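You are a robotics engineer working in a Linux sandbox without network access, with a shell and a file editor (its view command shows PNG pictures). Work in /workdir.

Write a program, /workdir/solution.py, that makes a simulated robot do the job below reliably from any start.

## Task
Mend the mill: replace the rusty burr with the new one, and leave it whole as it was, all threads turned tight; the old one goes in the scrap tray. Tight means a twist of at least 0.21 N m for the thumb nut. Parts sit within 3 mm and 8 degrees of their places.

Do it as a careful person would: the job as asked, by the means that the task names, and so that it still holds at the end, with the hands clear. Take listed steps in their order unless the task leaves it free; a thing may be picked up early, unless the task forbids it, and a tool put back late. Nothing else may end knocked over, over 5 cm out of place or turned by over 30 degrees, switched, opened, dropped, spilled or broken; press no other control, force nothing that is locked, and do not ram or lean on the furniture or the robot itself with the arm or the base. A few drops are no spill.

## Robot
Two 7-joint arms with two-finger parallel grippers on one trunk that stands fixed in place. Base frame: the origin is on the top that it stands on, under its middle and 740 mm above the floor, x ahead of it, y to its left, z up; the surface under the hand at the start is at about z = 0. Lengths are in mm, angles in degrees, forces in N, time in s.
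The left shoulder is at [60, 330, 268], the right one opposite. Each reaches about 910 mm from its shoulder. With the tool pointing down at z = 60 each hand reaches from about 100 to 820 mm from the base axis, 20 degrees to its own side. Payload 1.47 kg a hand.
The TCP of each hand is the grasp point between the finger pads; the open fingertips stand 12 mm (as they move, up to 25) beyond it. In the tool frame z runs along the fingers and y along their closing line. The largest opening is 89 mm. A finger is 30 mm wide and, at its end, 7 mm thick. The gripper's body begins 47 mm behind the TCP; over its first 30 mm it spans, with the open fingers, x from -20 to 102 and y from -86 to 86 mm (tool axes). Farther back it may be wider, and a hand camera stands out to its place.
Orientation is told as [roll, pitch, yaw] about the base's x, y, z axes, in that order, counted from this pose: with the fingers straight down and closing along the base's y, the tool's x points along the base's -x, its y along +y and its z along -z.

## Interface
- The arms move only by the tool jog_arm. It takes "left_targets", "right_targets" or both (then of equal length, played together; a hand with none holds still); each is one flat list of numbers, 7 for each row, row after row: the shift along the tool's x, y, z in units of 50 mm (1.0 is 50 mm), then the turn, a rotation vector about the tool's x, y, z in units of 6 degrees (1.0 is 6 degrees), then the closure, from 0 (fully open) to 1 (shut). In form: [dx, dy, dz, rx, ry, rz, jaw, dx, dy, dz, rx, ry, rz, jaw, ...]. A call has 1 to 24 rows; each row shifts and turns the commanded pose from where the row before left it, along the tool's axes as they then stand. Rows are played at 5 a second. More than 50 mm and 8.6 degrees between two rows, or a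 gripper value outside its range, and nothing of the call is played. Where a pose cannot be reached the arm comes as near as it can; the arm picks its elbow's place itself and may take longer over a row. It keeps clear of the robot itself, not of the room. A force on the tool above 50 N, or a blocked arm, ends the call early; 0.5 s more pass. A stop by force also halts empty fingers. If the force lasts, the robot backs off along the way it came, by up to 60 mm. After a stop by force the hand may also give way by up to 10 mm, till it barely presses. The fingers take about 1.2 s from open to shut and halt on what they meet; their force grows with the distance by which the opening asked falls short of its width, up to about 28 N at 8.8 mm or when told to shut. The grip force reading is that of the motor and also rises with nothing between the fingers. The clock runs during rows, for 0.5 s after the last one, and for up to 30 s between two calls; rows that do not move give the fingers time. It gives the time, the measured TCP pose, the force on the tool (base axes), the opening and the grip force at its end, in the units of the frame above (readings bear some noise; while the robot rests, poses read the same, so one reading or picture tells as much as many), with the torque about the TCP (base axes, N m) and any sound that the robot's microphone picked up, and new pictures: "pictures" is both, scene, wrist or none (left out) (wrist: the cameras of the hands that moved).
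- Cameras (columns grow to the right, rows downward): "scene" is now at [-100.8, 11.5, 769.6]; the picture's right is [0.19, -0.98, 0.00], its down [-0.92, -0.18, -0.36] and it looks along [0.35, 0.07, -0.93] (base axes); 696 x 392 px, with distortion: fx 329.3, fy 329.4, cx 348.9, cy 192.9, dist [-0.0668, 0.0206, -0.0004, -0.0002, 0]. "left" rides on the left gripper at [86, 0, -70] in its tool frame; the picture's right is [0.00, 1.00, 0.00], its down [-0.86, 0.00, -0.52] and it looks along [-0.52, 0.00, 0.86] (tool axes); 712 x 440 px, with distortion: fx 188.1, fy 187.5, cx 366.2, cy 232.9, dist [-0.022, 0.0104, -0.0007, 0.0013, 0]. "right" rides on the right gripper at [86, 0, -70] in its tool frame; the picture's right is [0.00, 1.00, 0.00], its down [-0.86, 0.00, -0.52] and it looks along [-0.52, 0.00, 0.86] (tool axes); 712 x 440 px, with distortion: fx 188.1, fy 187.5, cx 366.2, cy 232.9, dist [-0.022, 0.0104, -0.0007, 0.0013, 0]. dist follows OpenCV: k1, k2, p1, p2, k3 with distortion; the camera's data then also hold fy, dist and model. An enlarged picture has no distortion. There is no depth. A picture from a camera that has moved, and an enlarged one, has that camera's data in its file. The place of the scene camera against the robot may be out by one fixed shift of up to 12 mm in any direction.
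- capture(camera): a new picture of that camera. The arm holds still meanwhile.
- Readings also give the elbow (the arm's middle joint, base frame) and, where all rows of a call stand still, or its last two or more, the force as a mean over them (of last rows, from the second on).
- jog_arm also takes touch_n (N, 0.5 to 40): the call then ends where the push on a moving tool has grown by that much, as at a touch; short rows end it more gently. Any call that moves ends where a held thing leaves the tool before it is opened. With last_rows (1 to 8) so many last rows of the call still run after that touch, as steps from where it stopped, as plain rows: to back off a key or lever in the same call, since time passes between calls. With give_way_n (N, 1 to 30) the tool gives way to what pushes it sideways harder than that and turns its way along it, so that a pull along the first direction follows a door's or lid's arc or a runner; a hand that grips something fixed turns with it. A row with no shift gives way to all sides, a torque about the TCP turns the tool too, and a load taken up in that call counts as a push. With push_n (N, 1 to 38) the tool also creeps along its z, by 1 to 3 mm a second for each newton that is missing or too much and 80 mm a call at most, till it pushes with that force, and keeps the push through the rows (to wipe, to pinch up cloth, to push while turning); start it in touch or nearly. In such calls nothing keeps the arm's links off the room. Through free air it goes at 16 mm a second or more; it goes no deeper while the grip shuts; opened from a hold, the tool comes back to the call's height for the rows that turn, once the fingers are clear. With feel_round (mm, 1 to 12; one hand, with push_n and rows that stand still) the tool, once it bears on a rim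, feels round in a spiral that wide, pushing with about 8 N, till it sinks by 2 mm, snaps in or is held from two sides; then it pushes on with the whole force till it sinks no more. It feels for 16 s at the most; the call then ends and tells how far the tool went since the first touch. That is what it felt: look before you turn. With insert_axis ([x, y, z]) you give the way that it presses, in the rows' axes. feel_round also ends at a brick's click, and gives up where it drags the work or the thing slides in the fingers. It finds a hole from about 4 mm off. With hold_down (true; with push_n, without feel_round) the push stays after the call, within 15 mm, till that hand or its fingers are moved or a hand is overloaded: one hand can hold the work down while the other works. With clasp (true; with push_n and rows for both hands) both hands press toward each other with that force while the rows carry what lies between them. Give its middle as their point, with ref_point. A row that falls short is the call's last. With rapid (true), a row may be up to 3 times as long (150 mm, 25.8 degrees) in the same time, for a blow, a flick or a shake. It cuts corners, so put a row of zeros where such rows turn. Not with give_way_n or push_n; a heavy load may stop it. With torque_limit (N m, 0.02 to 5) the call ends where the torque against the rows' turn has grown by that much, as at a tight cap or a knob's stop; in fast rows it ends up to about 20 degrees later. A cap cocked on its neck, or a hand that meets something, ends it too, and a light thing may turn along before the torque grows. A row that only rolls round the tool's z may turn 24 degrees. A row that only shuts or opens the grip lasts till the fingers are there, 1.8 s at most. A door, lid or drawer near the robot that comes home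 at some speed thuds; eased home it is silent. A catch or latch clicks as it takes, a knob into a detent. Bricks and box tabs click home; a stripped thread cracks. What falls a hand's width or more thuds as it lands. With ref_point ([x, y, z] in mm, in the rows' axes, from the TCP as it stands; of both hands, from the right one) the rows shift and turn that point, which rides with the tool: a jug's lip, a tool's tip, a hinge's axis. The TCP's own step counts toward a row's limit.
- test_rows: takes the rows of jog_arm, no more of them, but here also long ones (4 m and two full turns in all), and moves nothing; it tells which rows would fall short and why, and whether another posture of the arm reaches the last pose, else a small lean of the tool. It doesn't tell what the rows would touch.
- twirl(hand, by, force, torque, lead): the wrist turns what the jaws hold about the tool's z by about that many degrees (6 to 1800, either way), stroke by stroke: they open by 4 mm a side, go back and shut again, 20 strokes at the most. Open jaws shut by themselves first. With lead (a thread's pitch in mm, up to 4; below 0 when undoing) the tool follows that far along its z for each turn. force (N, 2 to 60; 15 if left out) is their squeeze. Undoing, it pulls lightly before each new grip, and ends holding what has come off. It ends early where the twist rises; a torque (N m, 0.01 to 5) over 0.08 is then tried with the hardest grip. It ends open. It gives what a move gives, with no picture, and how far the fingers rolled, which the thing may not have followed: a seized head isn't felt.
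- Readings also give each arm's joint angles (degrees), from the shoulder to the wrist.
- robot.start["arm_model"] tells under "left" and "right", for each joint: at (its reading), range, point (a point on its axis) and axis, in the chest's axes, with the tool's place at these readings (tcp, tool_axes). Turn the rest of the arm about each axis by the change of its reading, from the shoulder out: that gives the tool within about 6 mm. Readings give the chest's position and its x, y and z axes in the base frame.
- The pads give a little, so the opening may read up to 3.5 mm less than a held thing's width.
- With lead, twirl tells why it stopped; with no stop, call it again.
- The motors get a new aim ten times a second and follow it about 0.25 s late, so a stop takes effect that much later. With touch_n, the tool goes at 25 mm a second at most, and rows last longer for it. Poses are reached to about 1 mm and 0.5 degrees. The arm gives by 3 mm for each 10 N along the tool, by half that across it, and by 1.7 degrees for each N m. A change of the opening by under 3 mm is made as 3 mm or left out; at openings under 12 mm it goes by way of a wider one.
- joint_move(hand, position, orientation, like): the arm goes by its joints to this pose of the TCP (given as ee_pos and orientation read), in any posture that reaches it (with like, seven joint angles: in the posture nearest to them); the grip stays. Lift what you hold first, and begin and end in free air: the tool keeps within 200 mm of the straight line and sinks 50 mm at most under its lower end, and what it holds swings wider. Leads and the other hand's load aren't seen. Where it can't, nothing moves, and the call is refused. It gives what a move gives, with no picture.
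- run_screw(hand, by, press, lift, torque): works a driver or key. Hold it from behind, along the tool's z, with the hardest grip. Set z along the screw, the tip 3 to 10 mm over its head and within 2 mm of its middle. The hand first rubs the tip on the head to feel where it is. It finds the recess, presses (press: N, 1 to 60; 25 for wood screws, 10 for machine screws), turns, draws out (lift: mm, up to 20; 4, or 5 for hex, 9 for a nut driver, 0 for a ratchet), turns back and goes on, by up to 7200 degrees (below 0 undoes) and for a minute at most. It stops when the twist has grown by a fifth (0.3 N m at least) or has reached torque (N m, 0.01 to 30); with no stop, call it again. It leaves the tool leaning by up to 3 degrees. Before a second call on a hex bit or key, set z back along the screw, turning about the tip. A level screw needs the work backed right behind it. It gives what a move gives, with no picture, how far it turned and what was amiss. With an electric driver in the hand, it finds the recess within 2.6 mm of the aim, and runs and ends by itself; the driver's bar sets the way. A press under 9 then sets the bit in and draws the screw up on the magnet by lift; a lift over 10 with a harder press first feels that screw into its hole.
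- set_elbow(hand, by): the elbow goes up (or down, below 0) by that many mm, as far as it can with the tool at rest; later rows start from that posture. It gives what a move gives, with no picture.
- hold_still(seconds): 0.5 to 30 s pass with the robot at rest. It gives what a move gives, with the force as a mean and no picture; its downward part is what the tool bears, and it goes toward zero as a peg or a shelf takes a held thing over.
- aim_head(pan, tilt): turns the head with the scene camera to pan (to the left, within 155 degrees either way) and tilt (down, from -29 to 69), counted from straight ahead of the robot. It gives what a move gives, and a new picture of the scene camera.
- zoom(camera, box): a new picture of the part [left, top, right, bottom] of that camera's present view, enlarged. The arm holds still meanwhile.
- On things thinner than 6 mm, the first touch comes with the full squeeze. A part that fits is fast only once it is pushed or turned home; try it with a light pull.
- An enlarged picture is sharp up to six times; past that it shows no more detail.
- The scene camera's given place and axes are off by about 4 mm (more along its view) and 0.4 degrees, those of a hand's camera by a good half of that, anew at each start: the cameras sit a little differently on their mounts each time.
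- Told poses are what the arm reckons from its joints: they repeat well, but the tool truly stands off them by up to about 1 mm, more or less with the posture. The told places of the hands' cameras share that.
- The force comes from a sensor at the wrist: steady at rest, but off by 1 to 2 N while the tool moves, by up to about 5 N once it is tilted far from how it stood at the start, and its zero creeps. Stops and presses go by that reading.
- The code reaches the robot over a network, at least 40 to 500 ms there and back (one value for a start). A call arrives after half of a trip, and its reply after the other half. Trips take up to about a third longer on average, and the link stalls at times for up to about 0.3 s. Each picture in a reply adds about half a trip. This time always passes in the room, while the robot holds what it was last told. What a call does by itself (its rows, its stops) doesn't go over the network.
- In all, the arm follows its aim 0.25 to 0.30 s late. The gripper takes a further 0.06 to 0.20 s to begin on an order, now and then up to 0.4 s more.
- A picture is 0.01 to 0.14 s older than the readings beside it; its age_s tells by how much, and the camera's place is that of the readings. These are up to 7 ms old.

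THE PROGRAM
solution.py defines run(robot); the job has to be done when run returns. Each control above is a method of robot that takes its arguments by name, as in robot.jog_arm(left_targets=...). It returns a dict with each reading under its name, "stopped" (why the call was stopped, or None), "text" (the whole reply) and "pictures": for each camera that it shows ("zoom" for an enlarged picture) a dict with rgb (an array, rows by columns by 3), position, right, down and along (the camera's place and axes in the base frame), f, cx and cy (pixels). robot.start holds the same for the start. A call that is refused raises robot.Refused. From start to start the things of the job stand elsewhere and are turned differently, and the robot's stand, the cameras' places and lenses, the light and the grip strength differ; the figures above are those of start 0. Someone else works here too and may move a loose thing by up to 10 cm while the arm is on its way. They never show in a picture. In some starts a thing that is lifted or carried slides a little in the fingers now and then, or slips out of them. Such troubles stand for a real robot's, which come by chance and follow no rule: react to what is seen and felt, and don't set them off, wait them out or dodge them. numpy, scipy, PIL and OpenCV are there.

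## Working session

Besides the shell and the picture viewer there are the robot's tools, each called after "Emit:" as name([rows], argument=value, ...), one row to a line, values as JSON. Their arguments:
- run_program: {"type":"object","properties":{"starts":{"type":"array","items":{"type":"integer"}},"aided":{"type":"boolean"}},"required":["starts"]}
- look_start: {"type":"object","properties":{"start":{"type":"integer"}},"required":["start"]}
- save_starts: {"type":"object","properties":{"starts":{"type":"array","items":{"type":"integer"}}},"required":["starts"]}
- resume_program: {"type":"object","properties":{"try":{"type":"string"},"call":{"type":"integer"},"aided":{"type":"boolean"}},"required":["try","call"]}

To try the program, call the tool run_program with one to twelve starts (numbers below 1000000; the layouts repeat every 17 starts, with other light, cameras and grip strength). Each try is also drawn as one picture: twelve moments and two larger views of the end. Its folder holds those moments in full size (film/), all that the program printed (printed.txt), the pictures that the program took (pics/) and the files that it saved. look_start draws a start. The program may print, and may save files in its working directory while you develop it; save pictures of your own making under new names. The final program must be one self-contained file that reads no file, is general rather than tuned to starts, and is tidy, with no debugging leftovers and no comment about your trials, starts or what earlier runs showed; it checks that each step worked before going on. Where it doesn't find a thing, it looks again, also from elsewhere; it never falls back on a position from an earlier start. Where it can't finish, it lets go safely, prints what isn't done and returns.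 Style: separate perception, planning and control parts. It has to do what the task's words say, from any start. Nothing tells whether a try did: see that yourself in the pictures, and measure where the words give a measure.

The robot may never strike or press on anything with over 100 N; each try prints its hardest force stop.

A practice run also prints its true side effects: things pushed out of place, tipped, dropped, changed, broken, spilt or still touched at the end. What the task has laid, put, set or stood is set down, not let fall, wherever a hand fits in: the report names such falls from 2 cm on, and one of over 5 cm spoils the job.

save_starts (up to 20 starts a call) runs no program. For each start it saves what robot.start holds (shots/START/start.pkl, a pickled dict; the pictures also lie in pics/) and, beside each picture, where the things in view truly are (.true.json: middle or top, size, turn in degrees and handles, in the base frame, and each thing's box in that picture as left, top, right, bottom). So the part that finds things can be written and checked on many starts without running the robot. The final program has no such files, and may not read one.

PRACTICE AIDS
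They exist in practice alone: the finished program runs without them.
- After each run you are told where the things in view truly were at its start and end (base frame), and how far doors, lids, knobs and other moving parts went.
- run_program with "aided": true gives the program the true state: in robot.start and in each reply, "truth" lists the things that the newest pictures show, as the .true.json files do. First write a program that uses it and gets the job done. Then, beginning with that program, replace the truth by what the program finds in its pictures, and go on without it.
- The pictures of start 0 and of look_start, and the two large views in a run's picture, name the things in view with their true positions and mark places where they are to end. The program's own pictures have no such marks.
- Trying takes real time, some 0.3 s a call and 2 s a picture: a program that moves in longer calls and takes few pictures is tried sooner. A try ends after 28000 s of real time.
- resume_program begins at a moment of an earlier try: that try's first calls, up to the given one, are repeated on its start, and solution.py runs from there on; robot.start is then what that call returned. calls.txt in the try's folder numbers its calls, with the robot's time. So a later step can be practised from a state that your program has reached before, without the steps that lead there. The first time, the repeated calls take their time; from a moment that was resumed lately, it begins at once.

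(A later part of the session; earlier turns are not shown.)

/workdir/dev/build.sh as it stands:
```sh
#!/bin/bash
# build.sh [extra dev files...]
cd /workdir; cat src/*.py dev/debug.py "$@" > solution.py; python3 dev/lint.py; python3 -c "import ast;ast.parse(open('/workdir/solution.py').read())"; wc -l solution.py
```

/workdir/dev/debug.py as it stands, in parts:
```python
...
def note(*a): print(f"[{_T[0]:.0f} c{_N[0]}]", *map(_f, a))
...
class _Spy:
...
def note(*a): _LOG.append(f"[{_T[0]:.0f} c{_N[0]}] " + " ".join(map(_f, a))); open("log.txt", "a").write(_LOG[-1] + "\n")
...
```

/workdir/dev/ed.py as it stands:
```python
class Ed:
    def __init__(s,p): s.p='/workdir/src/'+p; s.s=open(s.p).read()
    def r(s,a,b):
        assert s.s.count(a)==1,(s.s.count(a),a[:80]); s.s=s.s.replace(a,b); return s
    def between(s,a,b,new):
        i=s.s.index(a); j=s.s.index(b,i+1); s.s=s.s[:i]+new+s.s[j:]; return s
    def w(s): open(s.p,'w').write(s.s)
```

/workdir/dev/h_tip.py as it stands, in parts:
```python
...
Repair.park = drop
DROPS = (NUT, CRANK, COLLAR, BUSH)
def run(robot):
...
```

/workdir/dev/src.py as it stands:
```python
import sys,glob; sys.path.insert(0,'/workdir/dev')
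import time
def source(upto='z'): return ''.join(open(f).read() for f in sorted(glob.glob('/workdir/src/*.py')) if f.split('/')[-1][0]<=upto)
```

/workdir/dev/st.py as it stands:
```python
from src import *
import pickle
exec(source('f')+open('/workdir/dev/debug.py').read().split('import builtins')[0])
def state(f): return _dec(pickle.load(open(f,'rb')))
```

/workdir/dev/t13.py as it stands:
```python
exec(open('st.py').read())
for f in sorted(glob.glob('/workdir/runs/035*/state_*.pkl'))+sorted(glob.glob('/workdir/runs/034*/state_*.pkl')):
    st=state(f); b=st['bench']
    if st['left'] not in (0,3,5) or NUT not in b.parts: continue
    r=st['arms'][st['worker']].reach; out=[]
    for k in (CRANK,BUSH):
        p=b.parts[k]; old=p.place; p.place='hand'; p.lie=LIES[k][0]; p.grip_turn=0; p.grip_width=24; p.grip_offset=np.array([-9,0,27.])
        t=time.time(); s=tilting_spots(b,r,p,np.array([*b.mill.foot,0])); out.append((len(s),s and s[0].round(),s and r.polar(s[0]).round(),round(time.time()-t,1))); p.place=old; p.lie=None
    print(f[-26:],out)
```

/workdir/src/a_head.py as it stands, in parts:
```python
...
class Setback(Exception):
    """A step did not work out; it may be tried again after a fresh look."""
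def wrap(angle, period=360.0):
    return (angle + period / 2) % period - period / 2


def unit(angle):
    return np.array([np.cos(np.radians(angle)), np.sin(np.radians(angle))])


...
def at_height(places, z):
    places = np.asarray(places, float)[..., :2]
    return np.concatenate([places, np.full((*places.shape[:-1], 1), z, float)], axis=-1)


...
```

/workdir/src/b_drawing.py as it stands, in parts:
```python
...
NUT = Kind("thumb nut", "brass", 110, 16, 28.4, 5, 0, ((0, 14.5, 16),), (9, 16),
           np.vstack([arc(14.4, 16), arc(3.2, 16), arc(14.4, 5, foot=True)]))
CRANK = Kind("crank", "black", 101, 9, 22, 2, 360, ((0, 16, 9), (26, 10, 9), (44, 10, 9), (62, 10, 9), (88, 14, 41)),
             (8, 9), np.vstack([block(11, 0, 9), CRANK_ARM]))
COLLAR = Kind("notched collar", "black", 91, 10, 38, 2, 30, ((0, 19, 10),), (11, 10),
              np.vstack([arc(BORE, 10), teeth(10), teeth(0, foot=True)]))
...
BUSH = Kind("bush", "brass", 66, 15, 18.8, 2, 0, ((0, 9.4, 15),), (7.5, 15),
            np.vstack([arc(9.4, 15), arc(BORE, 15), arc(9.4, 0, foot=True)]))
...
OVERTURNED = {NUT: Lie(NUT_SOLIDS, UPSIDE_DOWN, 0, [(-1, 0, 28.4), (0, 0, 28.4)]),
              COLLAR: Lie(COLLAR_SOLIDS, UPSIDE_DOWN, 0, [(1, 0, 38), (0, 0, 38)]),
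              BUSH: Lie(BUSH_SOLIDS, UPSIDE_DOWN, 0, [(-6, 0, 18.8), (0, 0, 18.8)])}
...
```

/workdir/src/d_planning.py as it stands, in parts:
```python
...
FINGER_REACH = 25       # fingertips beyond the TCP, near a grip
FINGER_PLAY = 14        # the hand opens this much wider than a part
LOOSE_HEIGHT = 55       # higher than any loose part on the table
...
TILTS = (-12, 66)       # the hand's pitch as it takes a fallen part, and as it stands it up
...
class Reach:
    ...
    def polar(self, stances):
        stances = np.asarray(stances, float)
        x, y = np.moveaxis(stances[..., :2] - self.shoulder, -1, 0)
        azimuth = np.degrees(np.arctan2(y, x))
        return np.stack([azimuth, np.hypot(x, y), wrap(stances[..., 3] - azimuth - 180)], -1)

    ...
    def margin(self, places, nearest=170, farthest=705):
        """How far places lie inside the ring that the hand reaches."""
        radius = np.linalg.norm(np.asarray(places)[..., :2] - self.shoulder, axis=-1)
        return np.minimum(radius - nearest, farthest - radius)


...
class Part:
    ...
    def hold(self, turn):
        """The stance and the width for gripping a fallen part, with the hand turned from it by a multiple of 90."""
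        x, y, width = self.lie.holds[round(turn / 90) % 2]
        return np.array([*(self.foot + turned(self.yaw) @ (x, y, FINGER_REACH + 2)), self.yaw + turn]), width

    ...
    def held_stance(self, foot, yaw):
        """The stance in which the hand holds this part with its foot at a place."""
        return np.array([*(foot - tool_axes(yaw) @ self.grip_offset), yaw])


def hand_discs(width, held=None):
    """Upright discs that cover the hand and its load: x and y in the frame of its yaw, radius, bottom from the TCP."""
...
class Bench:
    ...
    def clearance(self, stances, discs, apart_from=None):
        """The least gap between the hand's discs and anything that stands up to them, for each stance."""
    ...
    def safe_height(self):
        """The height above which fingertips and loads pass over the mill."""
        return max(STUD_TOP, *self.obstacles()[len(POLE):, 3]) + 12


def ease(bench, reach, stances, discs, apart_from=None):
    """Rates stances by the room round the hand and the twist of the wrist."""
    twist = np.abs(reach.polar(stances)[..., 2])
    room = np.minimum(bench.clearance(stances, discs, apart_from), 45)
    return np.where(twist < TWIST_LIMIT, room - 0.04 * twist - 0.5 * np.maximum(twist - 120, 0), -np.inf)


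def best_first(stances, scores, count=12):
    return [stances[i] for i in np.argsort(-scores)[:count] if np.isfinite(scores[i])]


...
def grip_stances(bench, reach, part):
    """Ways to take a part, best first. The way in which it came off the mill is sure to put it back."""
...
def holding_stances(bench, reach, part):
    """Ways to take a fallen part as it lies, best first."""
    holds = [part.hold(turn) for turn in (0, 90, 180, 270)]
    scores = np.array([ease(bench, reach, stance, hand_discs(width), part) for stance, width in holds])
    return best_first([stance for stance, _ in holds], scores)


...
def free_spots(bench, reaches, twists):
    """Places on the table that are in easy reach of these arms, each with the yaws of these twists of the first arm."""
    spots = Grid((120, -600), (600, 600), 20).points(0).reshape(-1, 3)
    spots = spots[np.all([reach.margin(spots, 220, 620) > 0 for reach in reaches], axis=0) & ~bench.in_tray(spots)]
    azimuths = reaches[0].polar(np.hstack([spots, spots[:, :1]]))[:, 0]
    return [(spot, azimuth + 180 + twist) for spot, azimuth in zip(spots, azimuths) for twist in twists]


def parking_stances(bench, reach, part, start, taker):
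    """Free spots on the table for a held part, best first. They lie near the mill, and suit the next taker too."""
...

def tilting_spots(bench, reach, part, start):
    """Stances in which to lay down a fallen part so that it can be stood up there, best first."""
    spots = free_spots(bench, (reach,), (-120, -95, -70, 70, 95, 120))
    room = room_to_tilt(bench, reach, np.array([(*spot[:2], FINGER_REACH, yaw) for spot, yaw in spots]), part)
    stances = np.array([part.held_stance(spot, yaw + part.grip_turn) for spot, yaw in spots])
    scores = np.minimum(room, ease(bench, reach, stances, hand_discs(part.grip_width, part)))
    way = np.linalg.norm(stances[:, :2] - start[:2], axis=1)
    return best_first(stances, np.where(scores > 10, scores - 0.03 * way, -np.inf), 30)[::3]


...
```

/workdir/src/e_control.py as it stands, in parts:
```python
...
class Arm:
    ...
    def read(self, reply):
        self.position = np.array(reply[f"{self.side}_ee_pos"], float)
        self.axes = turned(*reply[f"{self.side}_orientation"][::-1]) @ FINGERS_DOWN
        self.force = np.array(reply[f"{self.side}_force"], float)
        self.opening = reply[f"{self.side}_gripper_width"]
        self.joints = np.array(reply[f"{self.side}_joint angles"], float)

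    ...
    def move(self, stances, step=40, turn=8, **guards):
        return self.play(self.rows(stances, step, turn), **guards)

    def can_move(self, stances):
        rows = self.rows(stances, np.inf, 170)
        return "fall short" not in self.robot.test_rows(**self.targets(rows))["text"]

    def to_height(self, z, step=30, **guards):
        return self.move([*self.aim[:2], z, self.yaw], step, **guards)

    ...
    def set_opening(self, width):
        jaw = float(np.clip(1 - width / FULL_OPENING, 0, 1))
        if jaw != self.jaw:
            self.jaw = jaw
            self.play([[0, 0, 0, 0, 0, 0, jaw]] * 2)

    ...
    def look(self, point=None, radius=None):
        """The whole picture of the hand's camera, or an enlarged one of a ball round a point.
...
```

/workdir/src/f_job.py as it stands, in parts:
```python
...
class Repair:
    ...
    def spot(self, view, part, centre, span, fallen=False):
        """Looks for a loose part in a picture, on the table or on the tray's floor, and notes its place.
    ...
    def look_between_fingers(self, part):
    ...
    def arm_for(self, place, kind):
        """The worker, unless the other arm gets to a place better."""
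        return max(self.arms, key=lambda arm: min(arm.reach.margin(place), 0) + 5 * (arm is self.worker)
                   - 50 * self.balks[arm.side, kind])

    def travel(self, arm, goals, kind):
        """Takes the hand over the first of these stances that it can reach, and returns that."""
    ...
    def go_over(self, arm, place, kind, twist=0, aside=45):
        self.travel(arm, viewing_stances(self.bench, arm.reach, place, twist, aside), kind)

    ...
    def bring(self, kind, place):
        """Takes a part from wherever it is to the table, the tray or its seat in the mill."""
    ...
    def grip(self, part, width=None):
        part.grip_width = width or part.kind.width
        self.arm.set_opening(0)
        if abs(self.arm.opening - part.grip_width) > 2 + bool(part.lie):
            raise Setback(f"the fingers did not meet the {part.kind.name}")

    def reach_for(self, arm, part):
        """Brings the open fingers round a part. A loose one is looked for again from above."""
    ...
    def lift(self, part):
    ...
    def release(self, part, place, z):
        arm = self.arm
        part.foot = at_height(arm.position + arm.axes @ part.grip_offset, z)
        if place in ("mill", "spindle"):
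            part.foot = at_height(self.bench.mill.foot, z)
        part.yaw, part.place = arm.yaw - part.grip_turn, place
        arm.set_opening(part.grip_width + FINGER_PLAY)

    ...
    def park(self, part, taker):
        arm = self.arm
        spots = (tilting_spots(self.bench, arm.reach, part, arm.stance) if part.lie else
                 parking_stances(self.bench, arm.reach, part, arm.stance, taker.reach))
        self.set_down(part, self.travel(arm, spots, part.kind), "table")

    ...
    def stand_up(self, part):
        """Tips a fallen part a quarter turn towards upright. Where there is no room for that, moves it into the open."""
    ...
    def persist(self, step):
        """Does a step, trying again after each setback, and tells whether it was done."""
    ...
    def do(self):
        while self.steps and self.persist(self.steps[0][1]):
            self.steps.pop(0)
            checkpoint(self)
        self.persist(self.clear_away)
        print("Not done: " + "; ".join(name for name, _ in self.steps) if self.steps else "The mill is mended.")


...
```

View /tmp/m2.png

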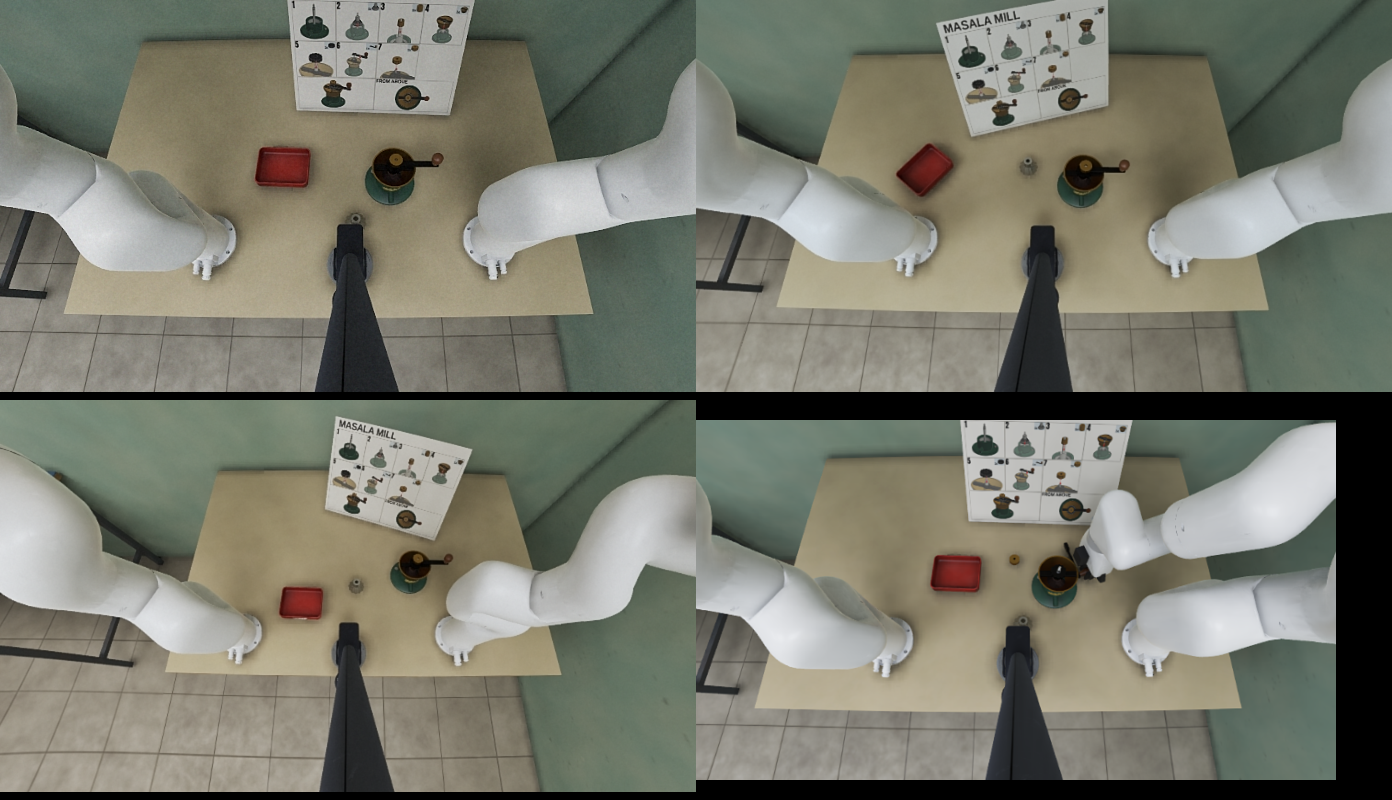

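```bash
cd /workdir; python3 - <<'P'
import sys; sys.path.insert(0,'dev')
from ed import Ed
e=Ed('d_planning.py')
e.between('def tilting_discs','class Bench','''def leaning_discs(lie, side):
    """The same for a hand that leans over with a fallen part, and for the wrist behind it, which bends to one side."""
    x, y, _ = lie.holds[1]
    return np.array([(0, 0, 45, -FINGER_REACH), (x, y, lie.radius - abs(y), -FINGER_REACH), (55, -52, 36, -10),
                     (55, 52, 36, -10), (110, 0, 50, -5), (200, 0, 50, 30), (225, 70 * side, 55, 30)])


''')
e.between('def holding_stances','def seating_stances','''def holding_stances(bench, reach, part):
    """Ways to take a fallen part as it lies, best first. Only with the hand not turned from it can it be stood up."""
    holds = [part.hold(turn) for turn in (0, 90, 180, 270)]
    scores = np.array([ease(bench, reach, stance, hand_discs(width), part) for stance, width in holds])
    scores[0] += 60 * (scores[0] > 0)
    return best_first([stance for stance, _ in holds], scores)


''')
e.between('def parking_stances','def tray_stances','''def parking_stances(bench, reach, part, start, taker):
    """Free spots on the table for a held part, best first. They lie near the mill, and suit the next grip too."""
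    stances = np.array([part.held_stance(*spot) for spot in free_spots(bench, (reach, taker), np.arange(-120, 121, 30))])
    discs = hand_discs(part.kind.width, part)
    next_grips = stances + (0, 0, 0, (0 if part.lie else part.mill_turn) - part.grip_turn)
    fit = (bench.clearance(stances, discs) > 12) & (ease(bench, taker, next_grips, hand_discs(part.kind.width)) > 5)
    twisting = np.abs(reach.polar(stances)[:, 2] - reach.polar(start)[2])
    way = np.linalg.norm(stances[:, :2] - bench.mill.foot[:2], axis=1) + 0.4 * twisting
    return best_first(stances, np.where(fit, ease(bench, reach, stances, discs) - 0.08 * way, -np.inf), 30)[::3]


def leaning_stances(bench, reach, part, start):
    """Places to stand a fallen part up, best first. The hand leans over sideways, which keeps the wrist off the table."""
    spots = free_spots(bench, (reach,), (-135, -115, -95, -75, 75, 95, 115, 135))
    stances = np.array([(*spot[:2], FINGER_REACH, yaw) for spot, yaw in spots])
    twists = reach.polar(stances)[:, 2]
    room = np.where(twists < 0, *(bench.clearance(stances, leaning_discs(part.lie, side)) for side in (1, -1)))
    room = np.minimum(room, bench.clearance(stances + (0, 0, bench.safe_height(), 0), hand_discs(part.grip_width)) + 30)
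    way = np.linalg.norm(stances[:, :2] - start[:2], axis=1) + np.abs(twists - reach.polar(start)[2])
    return best_first(stances, np.where(room > 0, np.minimum(room, 40) - 0.02 * way, -np.inf), 30)[::2]


''')
e.w()
e=Ed('f_job.py')
e.r('''        spots = (tilting_spots(self.bench, arm.reach, part, arm.stance) if part.lie else
                 parking_stances(self.bench, arm.reach, part, arm.stance, taker.reach))
''','''        spots = parking_stances(self.bench, arm.reach, part, arm.stance, taker.reach)
''')
e.between('    def stand_up(self','    # The nut ---','''    def stand_up(self, part):
        """Does the next step in righting a fallen part. One that cannot be gripped for that is first laid elsewhere."""
        if part.place != "hand":
            arm = self.arm_for(part.foot, part.kind)
            self.go_over(arm, part.foot, part.kind)
            if not self.spot(arm.look(at_height(part.foot, 15), 110), part, part.foot, 60, fallen=True):
                part.place = "lost"
            elif part.lie:
                self.take_fallen(part)
        elif part.lie.tipped and abs(part.grip_turn) < 45:
            self.tip(part)
        else:
            self.park(part, self.arm)

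    def take_fallen(self, part):
        """Grips a part as it lies. The fingers may stop a little high, on what it lies against."""
        arm, bench = self.arm, self.bench
        if not part.lie.period:
            part.yaw = grip_stances(bench, arm.reach, part)[0][3]
        x, y, z, yaw = self.travel(arm, holding_stances(bench, arm.reach, part), part.kind)
        turn = wrap(yaw - part.yaw)
        pitch, width = TILTS[0] * (part.lie.tipped and abs(turn) < 45), part.hold(turn)[1]
        z += 0.15 * abs(pitch)
        above = [x, y, LOOSE_HEIGHT + FINGER_REACH, yaw, pitch]
        arm.set_opening(width + FINGER_PLAY)
        if arm.move(above, touch_n=12) or arm.move([x, y, z, yaw, pitch], step=5, touch_n=4):
            if arm.position[2] > z + 10:
                raise Setback(f"the fingers touched something over the {part.kind.name}")
            arm.move([x, y, arm.position[2] + 2, yaw, pitch])
        self.grip(part, width)
        self.lift(part)
        arm.move(above, step=10)

    def tip(self, part):
        """Leans the hand over, which turns its part a quarter turn towards upright, and lets that settle on the table."""
        arm, bench = self.arm, self.bench
        x, y, z, yaw = self.travel(arm, leaning_stances(bench, arm.reach, part, arm.stance), part.kind)
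        high, low, down = ([x, y, height, yaw, TILTS[1]] for height in (arm.aim[2], z + 40, z - 6))
        if not arm.can_move([high, down]):
            bench.avoided.append((*((x, y) + 110 * unit(yaw)), 10, LOOSE_HEIGHT))
            raise Setback(f"the {arm.side} hand cannot lean over here")
        arm.move(high, turn=4)
        note("leaning", arm.reach.polar([x, y, z, yaw]), arm.joints, arm.position, arm.opening)
        touched = arm.move(low, step=10, touch_n=12) or arm.move(down, step=3, touch_n=4)
        note("tipped", touched, arm.joints, arm.position, arm.force)
        if arm.position[2] > z + 35:
            bench.avoided.append((*((x, y) + 110 * unit(yaw)), 10, LOOSE_HEIGHT))
            raise Setback("the leaning hand touched something")
        self.release(part, "lost", 0)
        arm.move(high, step=15)
        arm.to_height(high[2])

''')
e.w()
P
cd dev; sed -i 's/tilting_spots/leaning_stances/' t13.py; python3 t13.py
```

```text
ns/035_start0/state_56.pkl [(15, array([ 280., -280.,   25.,  328.]), array([ 13., 226., 135.]), 0.1), (15, array([ 280., -280.,   25.,  328.]), array([ 13., 226., 135.]), 0.1)]
/035_start12/state_137.pkl [(15, array([ 340., -380.,   25.,  305.]), array([-10., 284., 135.]), 0.1), (15, array([ 280., -400.,   25.,  257.]), array([-18., 231.,  95.]), 0.1)]
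s/035_start12/state_56.pkl [(15, array([ 340., -380.,   25.,  305.]), array([-10., 284., 135.]), 0.1), (15, array([ 360., -380.,   25.,  306.]), array([ -9., 304., 135.]), 0.1)]
s/035_start2/state_141.pkl [(15, array([ 340., -220.,   25.,  316.]), array([ 21., 301., 115.]), 0.1), (15, array([ 260., -440.,   25.,   56.]), array([-29., 228., -95.]), 0.1)]
s/035_start2/state_216.pkl [(15, array([ 380., -260.,   25.,  327.]), array([ 12., 328., 135.]), 0.1), (15, array([ 380., -440.,   25.,   26.]), array([ -19.,  339., -135.]), 0.1)]
ns/035_start2/state_56.pkl [(15, array([ 320., -200.,   25.,  322.]), array([ 27., 291., 115.]), 0.1), (15, array([ 320., -200.,   25.,  322.]), array([ 27., 291., 115.]), 0.1)]
s/034_start0/state_123.pkl [(15, array([ 280., -280.,   25.,  328.]), array([ 13., 226., 135.]), 0.1), (15, array([ 280., -280.,   25.,  328.]), array([ 13., 226., 135.]), 0.1)]
s/034_start0/state_157.pkl [(15, array([ 280., -280.,   25.,  328.]), array([ 13., 226., 135.]), 0.1), (15, array([ 240., -460.,   25.,   49.]), array([-36., 222., -95.]), 0.1)]
s/034_start0/state_207.pkl [(2, array([ 200., -500.,   25.,   35.]), array([-50., 220., -95.]), 0.1), (3, array([ 340., -480.,   25.,   17.]), array([ -28.,  318., -135.]), 0.1)]
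/034_start12/state_123.pkl [(15, array([ 340., -380.,   25.,  305.]), array([-10., 284., 135.]), 0.1), (15, array([ 360., -380.,   25.,  306.]), array([ -9., 304., 135.]), 0.1)]
/034_start12/state_155.pkl [(15, array([ 340., -380.,   25.,  305.]), array([-10., 284., 135.]), 0.1), (15, array([ 260., -440.,   25.,  226.]), array([-29., 228.,  75.]), 0.1)]
/034_start12/state_205.pkl [(15, array([340., 180.,  25., 376.]), array([ 61., 582., 135.]), 0.1), (15, array([340., 180.,  25., 376.]), array([ 61., 582., 135.]), 0.1)]
s/034_start2/state_125.pkl [(15, array([ 260., -440.,   25.,   56.]), array([-29., 228., -95.]), 0.1), (15, array([ 260., -440.,   25.,   56.]), array([-29., 228., -95.]), 0.1)]
s/034_start2/state_157.pkl [(15, array([ 260., -440.,   25.,   56.]), array([-29., 228., -95.]), 0.1), (15, array([ 260., -440.,   25.,   56.]), array([-29., 228., -95.]), 0.1)]
s/034_start2/state_211.pkl [(15, array([ 440., -460.,   25.,   26.]), array([ -19.,  402., -135.]), 0.1), (15, array([ 440., -460.,   25.,   26.]), array([ -19.,  402., -135.]), 0.1)]
s/034_start4/state_124.pkl [(15, array([ 400., -380.,   25.,  247.]), array([ -8., 344.,  75.]), 0.1), (15, array([ 420., -360.,   25.,  270.]), array([ -5., 361.,  95.]), 0.2)]
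s/034_start4/state_156.pkl [(15, array([ 400., -380.,   25.,  247.]), array([ -8., 344.,  75.]), 0.2), (15, array([260., 240.,  25., 386.]), array([ 71., 604., 135.]), 0.1)]
s/034_start4/state_206.pkl [(15, array([260., 240.,  25., 386.]), array([ 71., 604., 135.]), 0.1), (15, array([260., 240.,  25., 386.]), array([ 71., 604., 135.]), 0.1)]
s/034_start6/state_123.pkl [(15, array([ 380., -300.,   25.,  320.]), array([  5., 322., 135.]), 0.1), (15, array([ 400., -260.,   25.,  327.]), array([ 12., 347., 135.]), 0.1)]
s/034_start6/state_155.pkl [(15, array([ 280., -380.,   25.,  242.]), array([-13., 226.,  75.]), 0.1), (15, array([ 280., -360.,   25.,  247.]), array([ -8., 222.,  75.]), 0.1)]
s/034_start6/state_206.pkl [(15, array([ 520., -280.,   25.,  301.]), array([  6., 463., 115.]), 0.1), (15, array([ 540., -300.,   25.,  299.]), array([  4., 481., 115.]), 0.1)]
s/034_start7/state_123.pkl [(15, array([ 280., -360.,   25.,  307.]), array([ -8., 222., 135.]), 0.1), (15, array([320., 180.,  25., 378.]), array([ 63., 572., 135.]), 0.1)]
s/034_start7/state_155.pkl [(15, array([ 280., -360.,   25.,  307.]), array([ -8., 222., 135.]), 0.1), (15, array([320., 180.,  25., 378.]), array([ 63., 572., 135.]), 0.1)]
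s/034_start7/state_203.pkl [(15, array([320., 180.,  25., 378.]), array([ 63., 572., 135.]), 0.1), (15, array([320., 180.,  25., 378.]), array([ 63., 572., 135.]), 0.1)]
```

```bash
cd /workdir; python3 - <<'P'
import sys; sys.path.insert(0,'dev')
from ed import Ed
e=Ed('d_planning.py')
e.r('''    way = np.linalg.norm(stances[:, :2] - start[:2], axis=1) + np.abs(twists - reach.polar(start)[2])
''','''    room = np.minimum(room, reach.margin(stances[:, :2] + 225 * unit(stances[:, 3]).T, 240, 640))
    way = np.linalg.norm(stances[:, :2] - start[:2], axis=1) + np.abs(twists - reach.polar(start)[2])
''').w()
s=open('dev/h_tip.py').read()
s=s[:s.index('DROPS = (')]+'''DROPS = (CRANK,)
def closeup(job, part):
    job.reach_for(job.arm, part); job.look_between_fingers(part); v = job.arm.look(part.foot + (0, 0, part.kind.top), 22)
    note("CLOSEUP", part.kind.name, part.foot, part.yaw)
def flip(job, kind):
    part = job.bench.parts[kind]
    if kind is not NUT: closeup(job, part)
    part.lie = OVERTURNED[kind]; job.take_fallen(part)
    job.persist(lambda: job.bring(kind, "table"))
    closeup(job, part)
def run(robot):
    job = Repair(_Spy(robot)); s = job.steps
    job.steps = s[:3] + [("flip", partial(flip, job, NUT))] + s[3:5] + [("flip", partial(flip, job, COLLAR))] + s[5:7] + [("flip", partial(flip, job, BUSH))]
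    job.do()
'''
open('dev/h_tip.py','w').write(s)
P
dev/build.sh dev/h_tip.py | grep -v "unused local"
```

```text
unused top: ['CRANK_SOLIDS', 'restored', 'true']
unused methods: []
1771 solution.py
```

Emit:
run_program(starts=[0,4,8], aided=true)

```text
start 0: the program ran to its end; ended at 1043 s after 616 calls; force stops 0; side effects: none; picture: runs/036_start0/film.png
truly, at the start (base frame, mm): new burr middle [105.0, -14.0, 20.0], turned -28.0 degrees; brass hopper middle [212.0, -100.0, 68.0], turned -90.0 degrees; notched collar middle [212.0, -100.0, 96.0], turned -90.0 degrees; mill crank middle [212.0, -145.0, 121.0], turned -90.0 degrees; thumb nut middle [212.0, -100.0, 118.0], turned -90.0 degrees; rusty burr middle [212.0, -100.0, 46.0], turned -90.0 degrees; scrap tray top [247.0, 167.0, 4.0], turned 88.0 degrees; leaflet middle [512.0, -68.0, 133.0], turned -92.0 degrees; scrap tray middle [247.0, 167.0, 13.0], turned 88.0 degrees
truly, at the end (base frame, mm): new burr middle [105.0, -14.0, 20.0], turned -28.0 degrees; brass bush middle [314.0, -122.0, 8.0], turned 80.0 degrees; brass hopper middle [342.0, -332.0, 24.0], turned 172.0 degrees; notched collar middle [386.0, -69.0, 5.0], turned -98.0 degrees; mill crank middle [275.0, -464.0, 21.0], turned -14.0 degrees; thumb nut middle [270.0, -275.0, 8.0], turned -63.0 degrees; rusty burr middle [212.0, -100.0, 46.0], turned -90.0 degrees; scrap tray top [247.0, 167.0, 4.0], turned 88.0 degrees; leaflet middle [527.0, -70.0, 133.0], turned -92.0 degrees
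Setback: the fingers did not meet the notched collar
Setback: the fingers touched something over the notched collar
Setback: the fingers touched something over the notched collar
Setback: the fingers touched something over the notched collar
Setback: the fingers touched something over the notched collar
Setback: the fingers touched something over the notched collar
Setback: the fingers touched something over the notched collar
Setback: the fingers touched something over the notched collar
Setback: the fingers touched something over the notched collar
Setback: the notched collar is not where it was
Setback: the fingers touched something over the notched collar
Setback: stopped in row 16 (right hand): the arm was blocked (forearm on something outside); the commanded pose is now 
The mill is mended.

start 4: the program ran to its end; ended at 894 s after 469 calls; force stops 0; side effects: none; picture: runs/036_start4/film.png
truly, at the start (base frame, mm): new burr middle [203.0, 129.0, 20.0], turned 59.0 degrees; brass bush middle [212.0, -200.0, 74.0], turned -90.0 degrees; brass hopper middle [212.0, -200.0, 68.0], turned -90.0 degrees; notched collar middle [212.0, -200.0, 96.0], turned -90.0 degrees; mill crank middle [212.0, -245.0, 121.0], turned -90.0 degrees; thumb nut middle [212.0, -200.0, 118.0], turned -90.0 degrees; rusty burr middle [212.0, -200.0, 46.0], turned -90.0 degrees; scrap tray top [165.0, -3.0, 4.0], turned -155.0 degrees; leaflet middle [513.0, -75.0, 133.0], turned -83.0 degrees
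truly, at the end (base frame, mm): 
Setback: the fingers did not meet the notched collar
The mill is mended.

start 8: the program ran to its end; ended at 794 s after 441 calls; force stops 0; side effects: none; picture: runs/036_start8/film.png
truly, at the start (base frame, mm): new burr middle [266.0, 41.0, 20.0], turned -126.0 degrees; brass hopper middle [150.0, 62.0, 68.0], turned -135.0 degrees; notched collar middle [150.0, 62.0, 96.0], turned -135.0 degrees; mill crank middle [118.0, 30.0, 121.0], turned -135.0 degrees; thumb nut middle [150.0, 62.0, 118.0], turned -135.0 degrees; rusty burr middle [150.0, 62.0, 46.0], turned -135.0 degrees; scrap tray top [227.0, 261.0, 4.0], turned 108.0 degrees; leaflet middle [451.0, -32.0, 133.0], turned -124.0 degrees; scrap tray middle [227.0, 261.0, 13.0], turned 108.0 degrees
truly, at the end (base frame, mm): 
The mill is mended.
```

```bash
cd /workdir
for s in 0; do echo == $s; grep -v "twist\|thud" runs/036_start$s/log.txt | tail -n +6 | cut -c1-200 ; done
```

```text
== 0
[161 c112] lift thumb nut [ 0.26  0.11 34.2 ] 81.46
[174 c119] set down thumb nut [299.87  19.75  34.2  265.56] True -1.00
[175 c120] == next: flip
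[187 c126] lift thumb nut [ 4.67  0.43 28.45] 0.00
[199 c132] leaning [ 12.82 225.73 135.  ] [  92.3  -40.9  -97.9  131.2    1.3   98.6 -133.6] [ 278.8 -279.9  182.5] 28.50
[208 c134] tipped True [ 110.7  -55.8 -124.   129.8  -14.3   81.4 -136.2] [ 278.6 -280.6   23.8] [ 3.  -0.9 -0.3]
[208 c134] wrist [ 192.17 -556.79  408.31] [ 422.81 -433.51  173.94] [ 394.7  -353.71   84.36]
[223 c144] spot thumb nut ([ 266.26 -266.29    0.  ] [11. -1.  0.] 148.00 0.87 0)
[226 c148] spot thumb nut ([ 266.06 -266.49    0.  ] [-0.2 -0.2  0. ] 146.00 0.84 0)
[238 c153] lift thumb nut [-2.6   0.07 30.47] 0.00
[255 c160] leaning [ 12.82 225.73 135.  ] [ 100.4  -22.6 -107.8  130.4   10.6  100.7 -148.3] [ 279.9 -279.4  184.5] 29.20
[264 c162] tipped True [ 118.4  -47.7 -130.4  130.2   -7.    79.6 -143.8] [ 279.4 -280.2   24. ] [ 2.9 -1.1  0.6]
[264 c162] wrist [ 209.1  -521.8   439.92] [ 425.59 -423.14  181.62] [ 395.5  -352.1    85.54]
[279 c172] spot thumb nut ([ 270.45 -274.58    0.  ] [13.71 -8.52  0.  ] 0.00 0.84 None)
[283 c176] spot thumb nut ([ 270.48 -274.7     0.  ] [ 0.03 -0.12  0.  ] 0.00 0.82 None)
[293 c182] between thumb nut ([ 0.39  0.26 -0.  ] 31.95 0.87)
[294 c184] CLOSEUP thumb nut [ 270.62 -275.15    0.  ] -31.95
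[294 c184] == next: take off the crank
[306 c191] lift crank [-0.18 -0.39 27.1 ] 0.00
[316 c195] DROPPED crank [320.12  39.99 135.4 ]
[321 c200] spot crank ([245.32 -29.41   0.  ] [ -74.8  -69.4 -135.4] 346.00 0.56 0)
[329 c204] spot crank ([243.32 -30.81   0.  ] [-2.  -1.4  0. ] 344.00 0.61 0)
[345 c210] lift crank [-40.21 -17.42  27.83] -90.00
[360 c218] set down crank [ 363.34 -406.46   27.83  194.96] True 4.57
[368 c225] spot crank ([ 322.15 -403.25    0.  ] [ 1.  -3.2  0. ] 286.00 0.64 0)
[385 c231] lift crank [-3.46 -1.   29.39] 0.00
[401 c238] leaning [-26.54 290.73 -75.  ] [-55.  -22.1  69.7 155.1 -42.6  69.  139.1] [ 320.2 -459.9  164.3] 23.50
[409 c240] tipped True [-106.8  -37.5  124.7  151.5  -36.2   47.8  150.8] [ 321.6 -460.1   32. ] [-0.5  2.   2.5]
[409 c240] wrist [ 159.58 -149.07  482.11] [ 325.63 -257.8   192.41] [ 349.51 -325.98   92.59]
[425 c251] spot crank ([ 232.72 -452.79    0.  ] [-84.7   32.46   0.  ] 345.72 0.85 None)
[425 c251] == next: take off the notched collar
[440 c257] lift notched collar [ 0.16 -0.02 26.5 ] -30.00
[451 c264] set down notched collar [319.92  -0.14  26.5  231.76] True 0.20
[452 c265] == next: flip
[456 c270] spot notched collar ([320.8    0.44   0.  ] [-0.41  0.41  0.  ] 22.41 0.64 None)
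[465 c276] between notched collar None
[466 c278] CLOSEUP notched collar [320.8    0.44   0.  ] -97.59
[477 c284] PRINT Setback: the fingers did not meet the notched collar
[487 c293] spot notched collar ([375.35 -53.19   0.  ] [ 54.54 -53.63   0.  ] 21.81 0.73 None)
[493 c297] spot notched collar ([374.69 -54.47   0.  ] [-0.66 -1.28  0.  ] 21.87 0.69 None)
[502 c303] between notched collar ([-0.33  0.63  0.  ] 149.99 0.82)
[504 c305] CLOSEUP notched collar [375.1 -53.9   0. ] -128.14
[515 c311] lift notched collar [ 6.74 -0.36 28.32] 0.00
[532 c318] leaning [ 40.16 418.83 -95.  ] [ 31.2  27.4  41.1 114.8 -60.4 103.8 152.4] [380.5 -59.8 163.3] 38.00
[540 c320] tipped True [ 35.5  47.1  34.8 111.1 -68.2  99.2 165.3] [381.3 -60.2  24.3] [-2.4  2.5  3.7]
[540 c320] wrist [ 241.1  -164.04  435.79] [253.64  88.55 192.15] [303.16  51.63  85.54]
[554 c329] spot notched collar ([401.76 -69.46   0.  ] [ 3.8 14.   0. ] 124.00 0.75 0)
[557 c333] spot notched collar ([402.16 -70.26   0.  ] [ 0.4 -0.8  0. ] 126.00 0.76 0)
[567 c337] PRINT Setback: the fingers touched something over the notched collar
[577 c344] spot notched collar ([403.16 -69.26   0.  ] [1. 1. 0.] 126.00 0.76 0)
[587 c348] PRINT Setback: the fingers touched something over the notched collar
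[597 c355] spot notched collar ([404.16 -67.66   0.  ] [1.  1.6 0. ] 126.00 0.76 0)
[608 c359] PRINT Setback: the fingers touched something over the notched collar
[617 c366] spot notched collar ([403.96 -67.86   0.  ] [-0.2 -0.2  0. ] 128.00 0.75 0)
[628 c370] PRINT Setback: the fingers touched something over the notched collar
[637 c377] spot notched collar ([404.36 -67.46   0.  ] [0.4 0.4 0. ] 126.00 0.76 0)
[648 c381] PRINT Setback: the fingers touched something over the notched collar
[658 c388] spot notched collar ([404.76 -67.66   0.  ] [ 0.4 -0.2  0. ] 126.00 0.77 0)
[668 c392] PRINT Setback: the fingers touched something over the notched collar
[678 c399] spot notched collar ([404.56 -67.26   0.  ] [-0.2  0.4  0. ] 126.00 0.78 0)
[688 c403] PRINT Setback: the fingers touched something over the notched collar
[698 c410] spot notched collar ([404.36 -67.46   0.  ] [-0.2 -0.2  0. ] 126.00 0.77 0)
[708 c414] PRINT Setback: the fingers touched something over the notched collar
[716 c419] spot notched collar None
[716 c419] PRINT Setback: the notched collar is not where it was
[728 c427] PRINT Setback: the fingers touched something over the notched collar
[741 c437] between notched collar None
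[742 c439] CLOSEUP notched collar [404.36 -67.46   0.  ] 126.00
[754 c445] lift notched collar [ 6.73 -0.31 28.32] 0.00
[778 c454] leaning [ 40.16 418.83 -95.  ] [-48.7 -54.4 105.7 120.6 -10.2  68.4 112.9] [380.1 -59.5 163.2] 36.50
[786 c456] tipped True [-66.6 -57.3 129.4 117.  -15.   60.7 130.7] [381.1 -60.6  23.8] [-2.2  2.   4.3]
[786 c456] wrist [ -8.01 -71.19 398.09] [215.85  73.68 169.58] [302.12  50.78  84.64]
[800 c466] spot notched collar ([385.19 -68.36   0.  ] [-12.66  15.44   0.  ] 22.98 0.65 None)
[809 c471] spot notched collar ([385.19 -69.47   0.  ] [ 0.   -1.11  0.  ] 23.15 0.70 None)
[818 c477] between notched collar ([-0.18  0.74  0.  ] -90.13 0.78)
[820 c479] CLOSEUP notched collar [385.46 -68.75   0.  ] 113.02
[820 c479] == next: take off the hopper
[833 c486] lift hopper [ 0.41 -0.29 62.6 ] 0.00
[849 c493] set down hopper [ 339.56 -360.25   62.6   173.91] True 0.00
[850 c494] == next: take off the bush
[863 c501] lift bush [ 0.67 -0.26 28.  ] -30.00
[875 c508] set down bush [299.82  -0.7   28.   233.97] True -0.10
[876 c509] == next: flip
[880 c514] spot bush ([299.9    0.42   0.  ] [0.32 0.12 0.  ] 0.00 0.94 None)
[889 c520] between bush ([-0.19  0.24  0.  ] 96.00 1.00)
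[890 c522] CLOSEUP bush [299.99   0.12   0.  ] -96.00
[901 c528] lift bush [-0.57  0.48 29.03] 0.00
[911 c534] leaning [ 36.16 322.16  75.  ] [-96.5 103.2  84.9 150.9 -42.8  64.8 -66.5] [ 319.8 -140.   163.9] 17.50
[920 c536]   STOP stopped in row 16 (right hand): the arm was blocked (forearm on something outside); the commanded pose is now the measured one
[920 c536] PRINT Setback: stopped in row 16 (right hand): the arm was blocked (forearm on something outside); the commanded pose is now the measured one
[929 c542] leaning [ 36.16 322.16  75.  ] [-96.2 100.2  85.1 151.2 -40.5  62.7 -68.5] [ 320.4 -139.5  164. ] 17.50
[937 c544] tipped False [-94.7 101.1  62.4 144.9 -54.1  57.1 -82. ] [ 321.8 -139.4   24.2] [ 2.2 -2.   2.7]
[937 c544] wrist [  83.09 -615.8   187.68] [ 333.95 -381.14  114.68] [ 370.64 -267.17   85.59]
[950 c554] spot bush ([ 316.65 -122.94    0.  ] [ 3.8 -8.2  0. ] 114.00 0.88 0)
[952 c558] spot bush ([ 316.45 -123.14    0.  ] [-0.2 -0.2  0. ] 112.00 0.91 0)
[964 c564] lift bush [ 0.36  0.12 27.6 ] -90.00
[974 c571] set down bush [299.69  -0.22  27.6  233.97] True -0.10
[981 c578] spot bush ([300.14  -0.04   0.  ] [-0.2  0.4  0. ] 142.00 0.90 0)
[994 c583] lift bush [-1.88  0.33 30.35] 0.00
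[1004 c589] leaning [ 36.16 322.16  75.  ] [   0.1   -2.9   -2.2  148.5   57.9   82.5 -148.3] [ 320.3 -140.1  165.7] 17.50
[1012 c591] tipped True [   0.5   24.9   -0.1  143.4   65.    70.7 -168.4] [ 319.9 -140.    24. ] [ 2.8 -0.9  1. ]
[1012 c591] wrist [ 230.86 -328.69  511.55] [ 376.28 -327.82  191.91] [ 369.37 -267.76   84.54]
[1025 c601] spot bush ([ 313.38 -121.88    0.  ] [ 2.94 -7.16  0.  ] 0.00 0.59 None)
[1029 c605] spot bush ([ 313.91 -121.97    0.  ] [ 0.54 -0.08  0.  ] 0.00 0.64 None)
[1038 c611] between bush ([-0.17  0.28 -0.  ] 68.81 0.71)
[1039 c613] CLOSEUP bush [ 313.7  -122.22    0.  ] -68.81
[1039 c613] == next: end
[1043 c616] PRINT The mill is mended.
```

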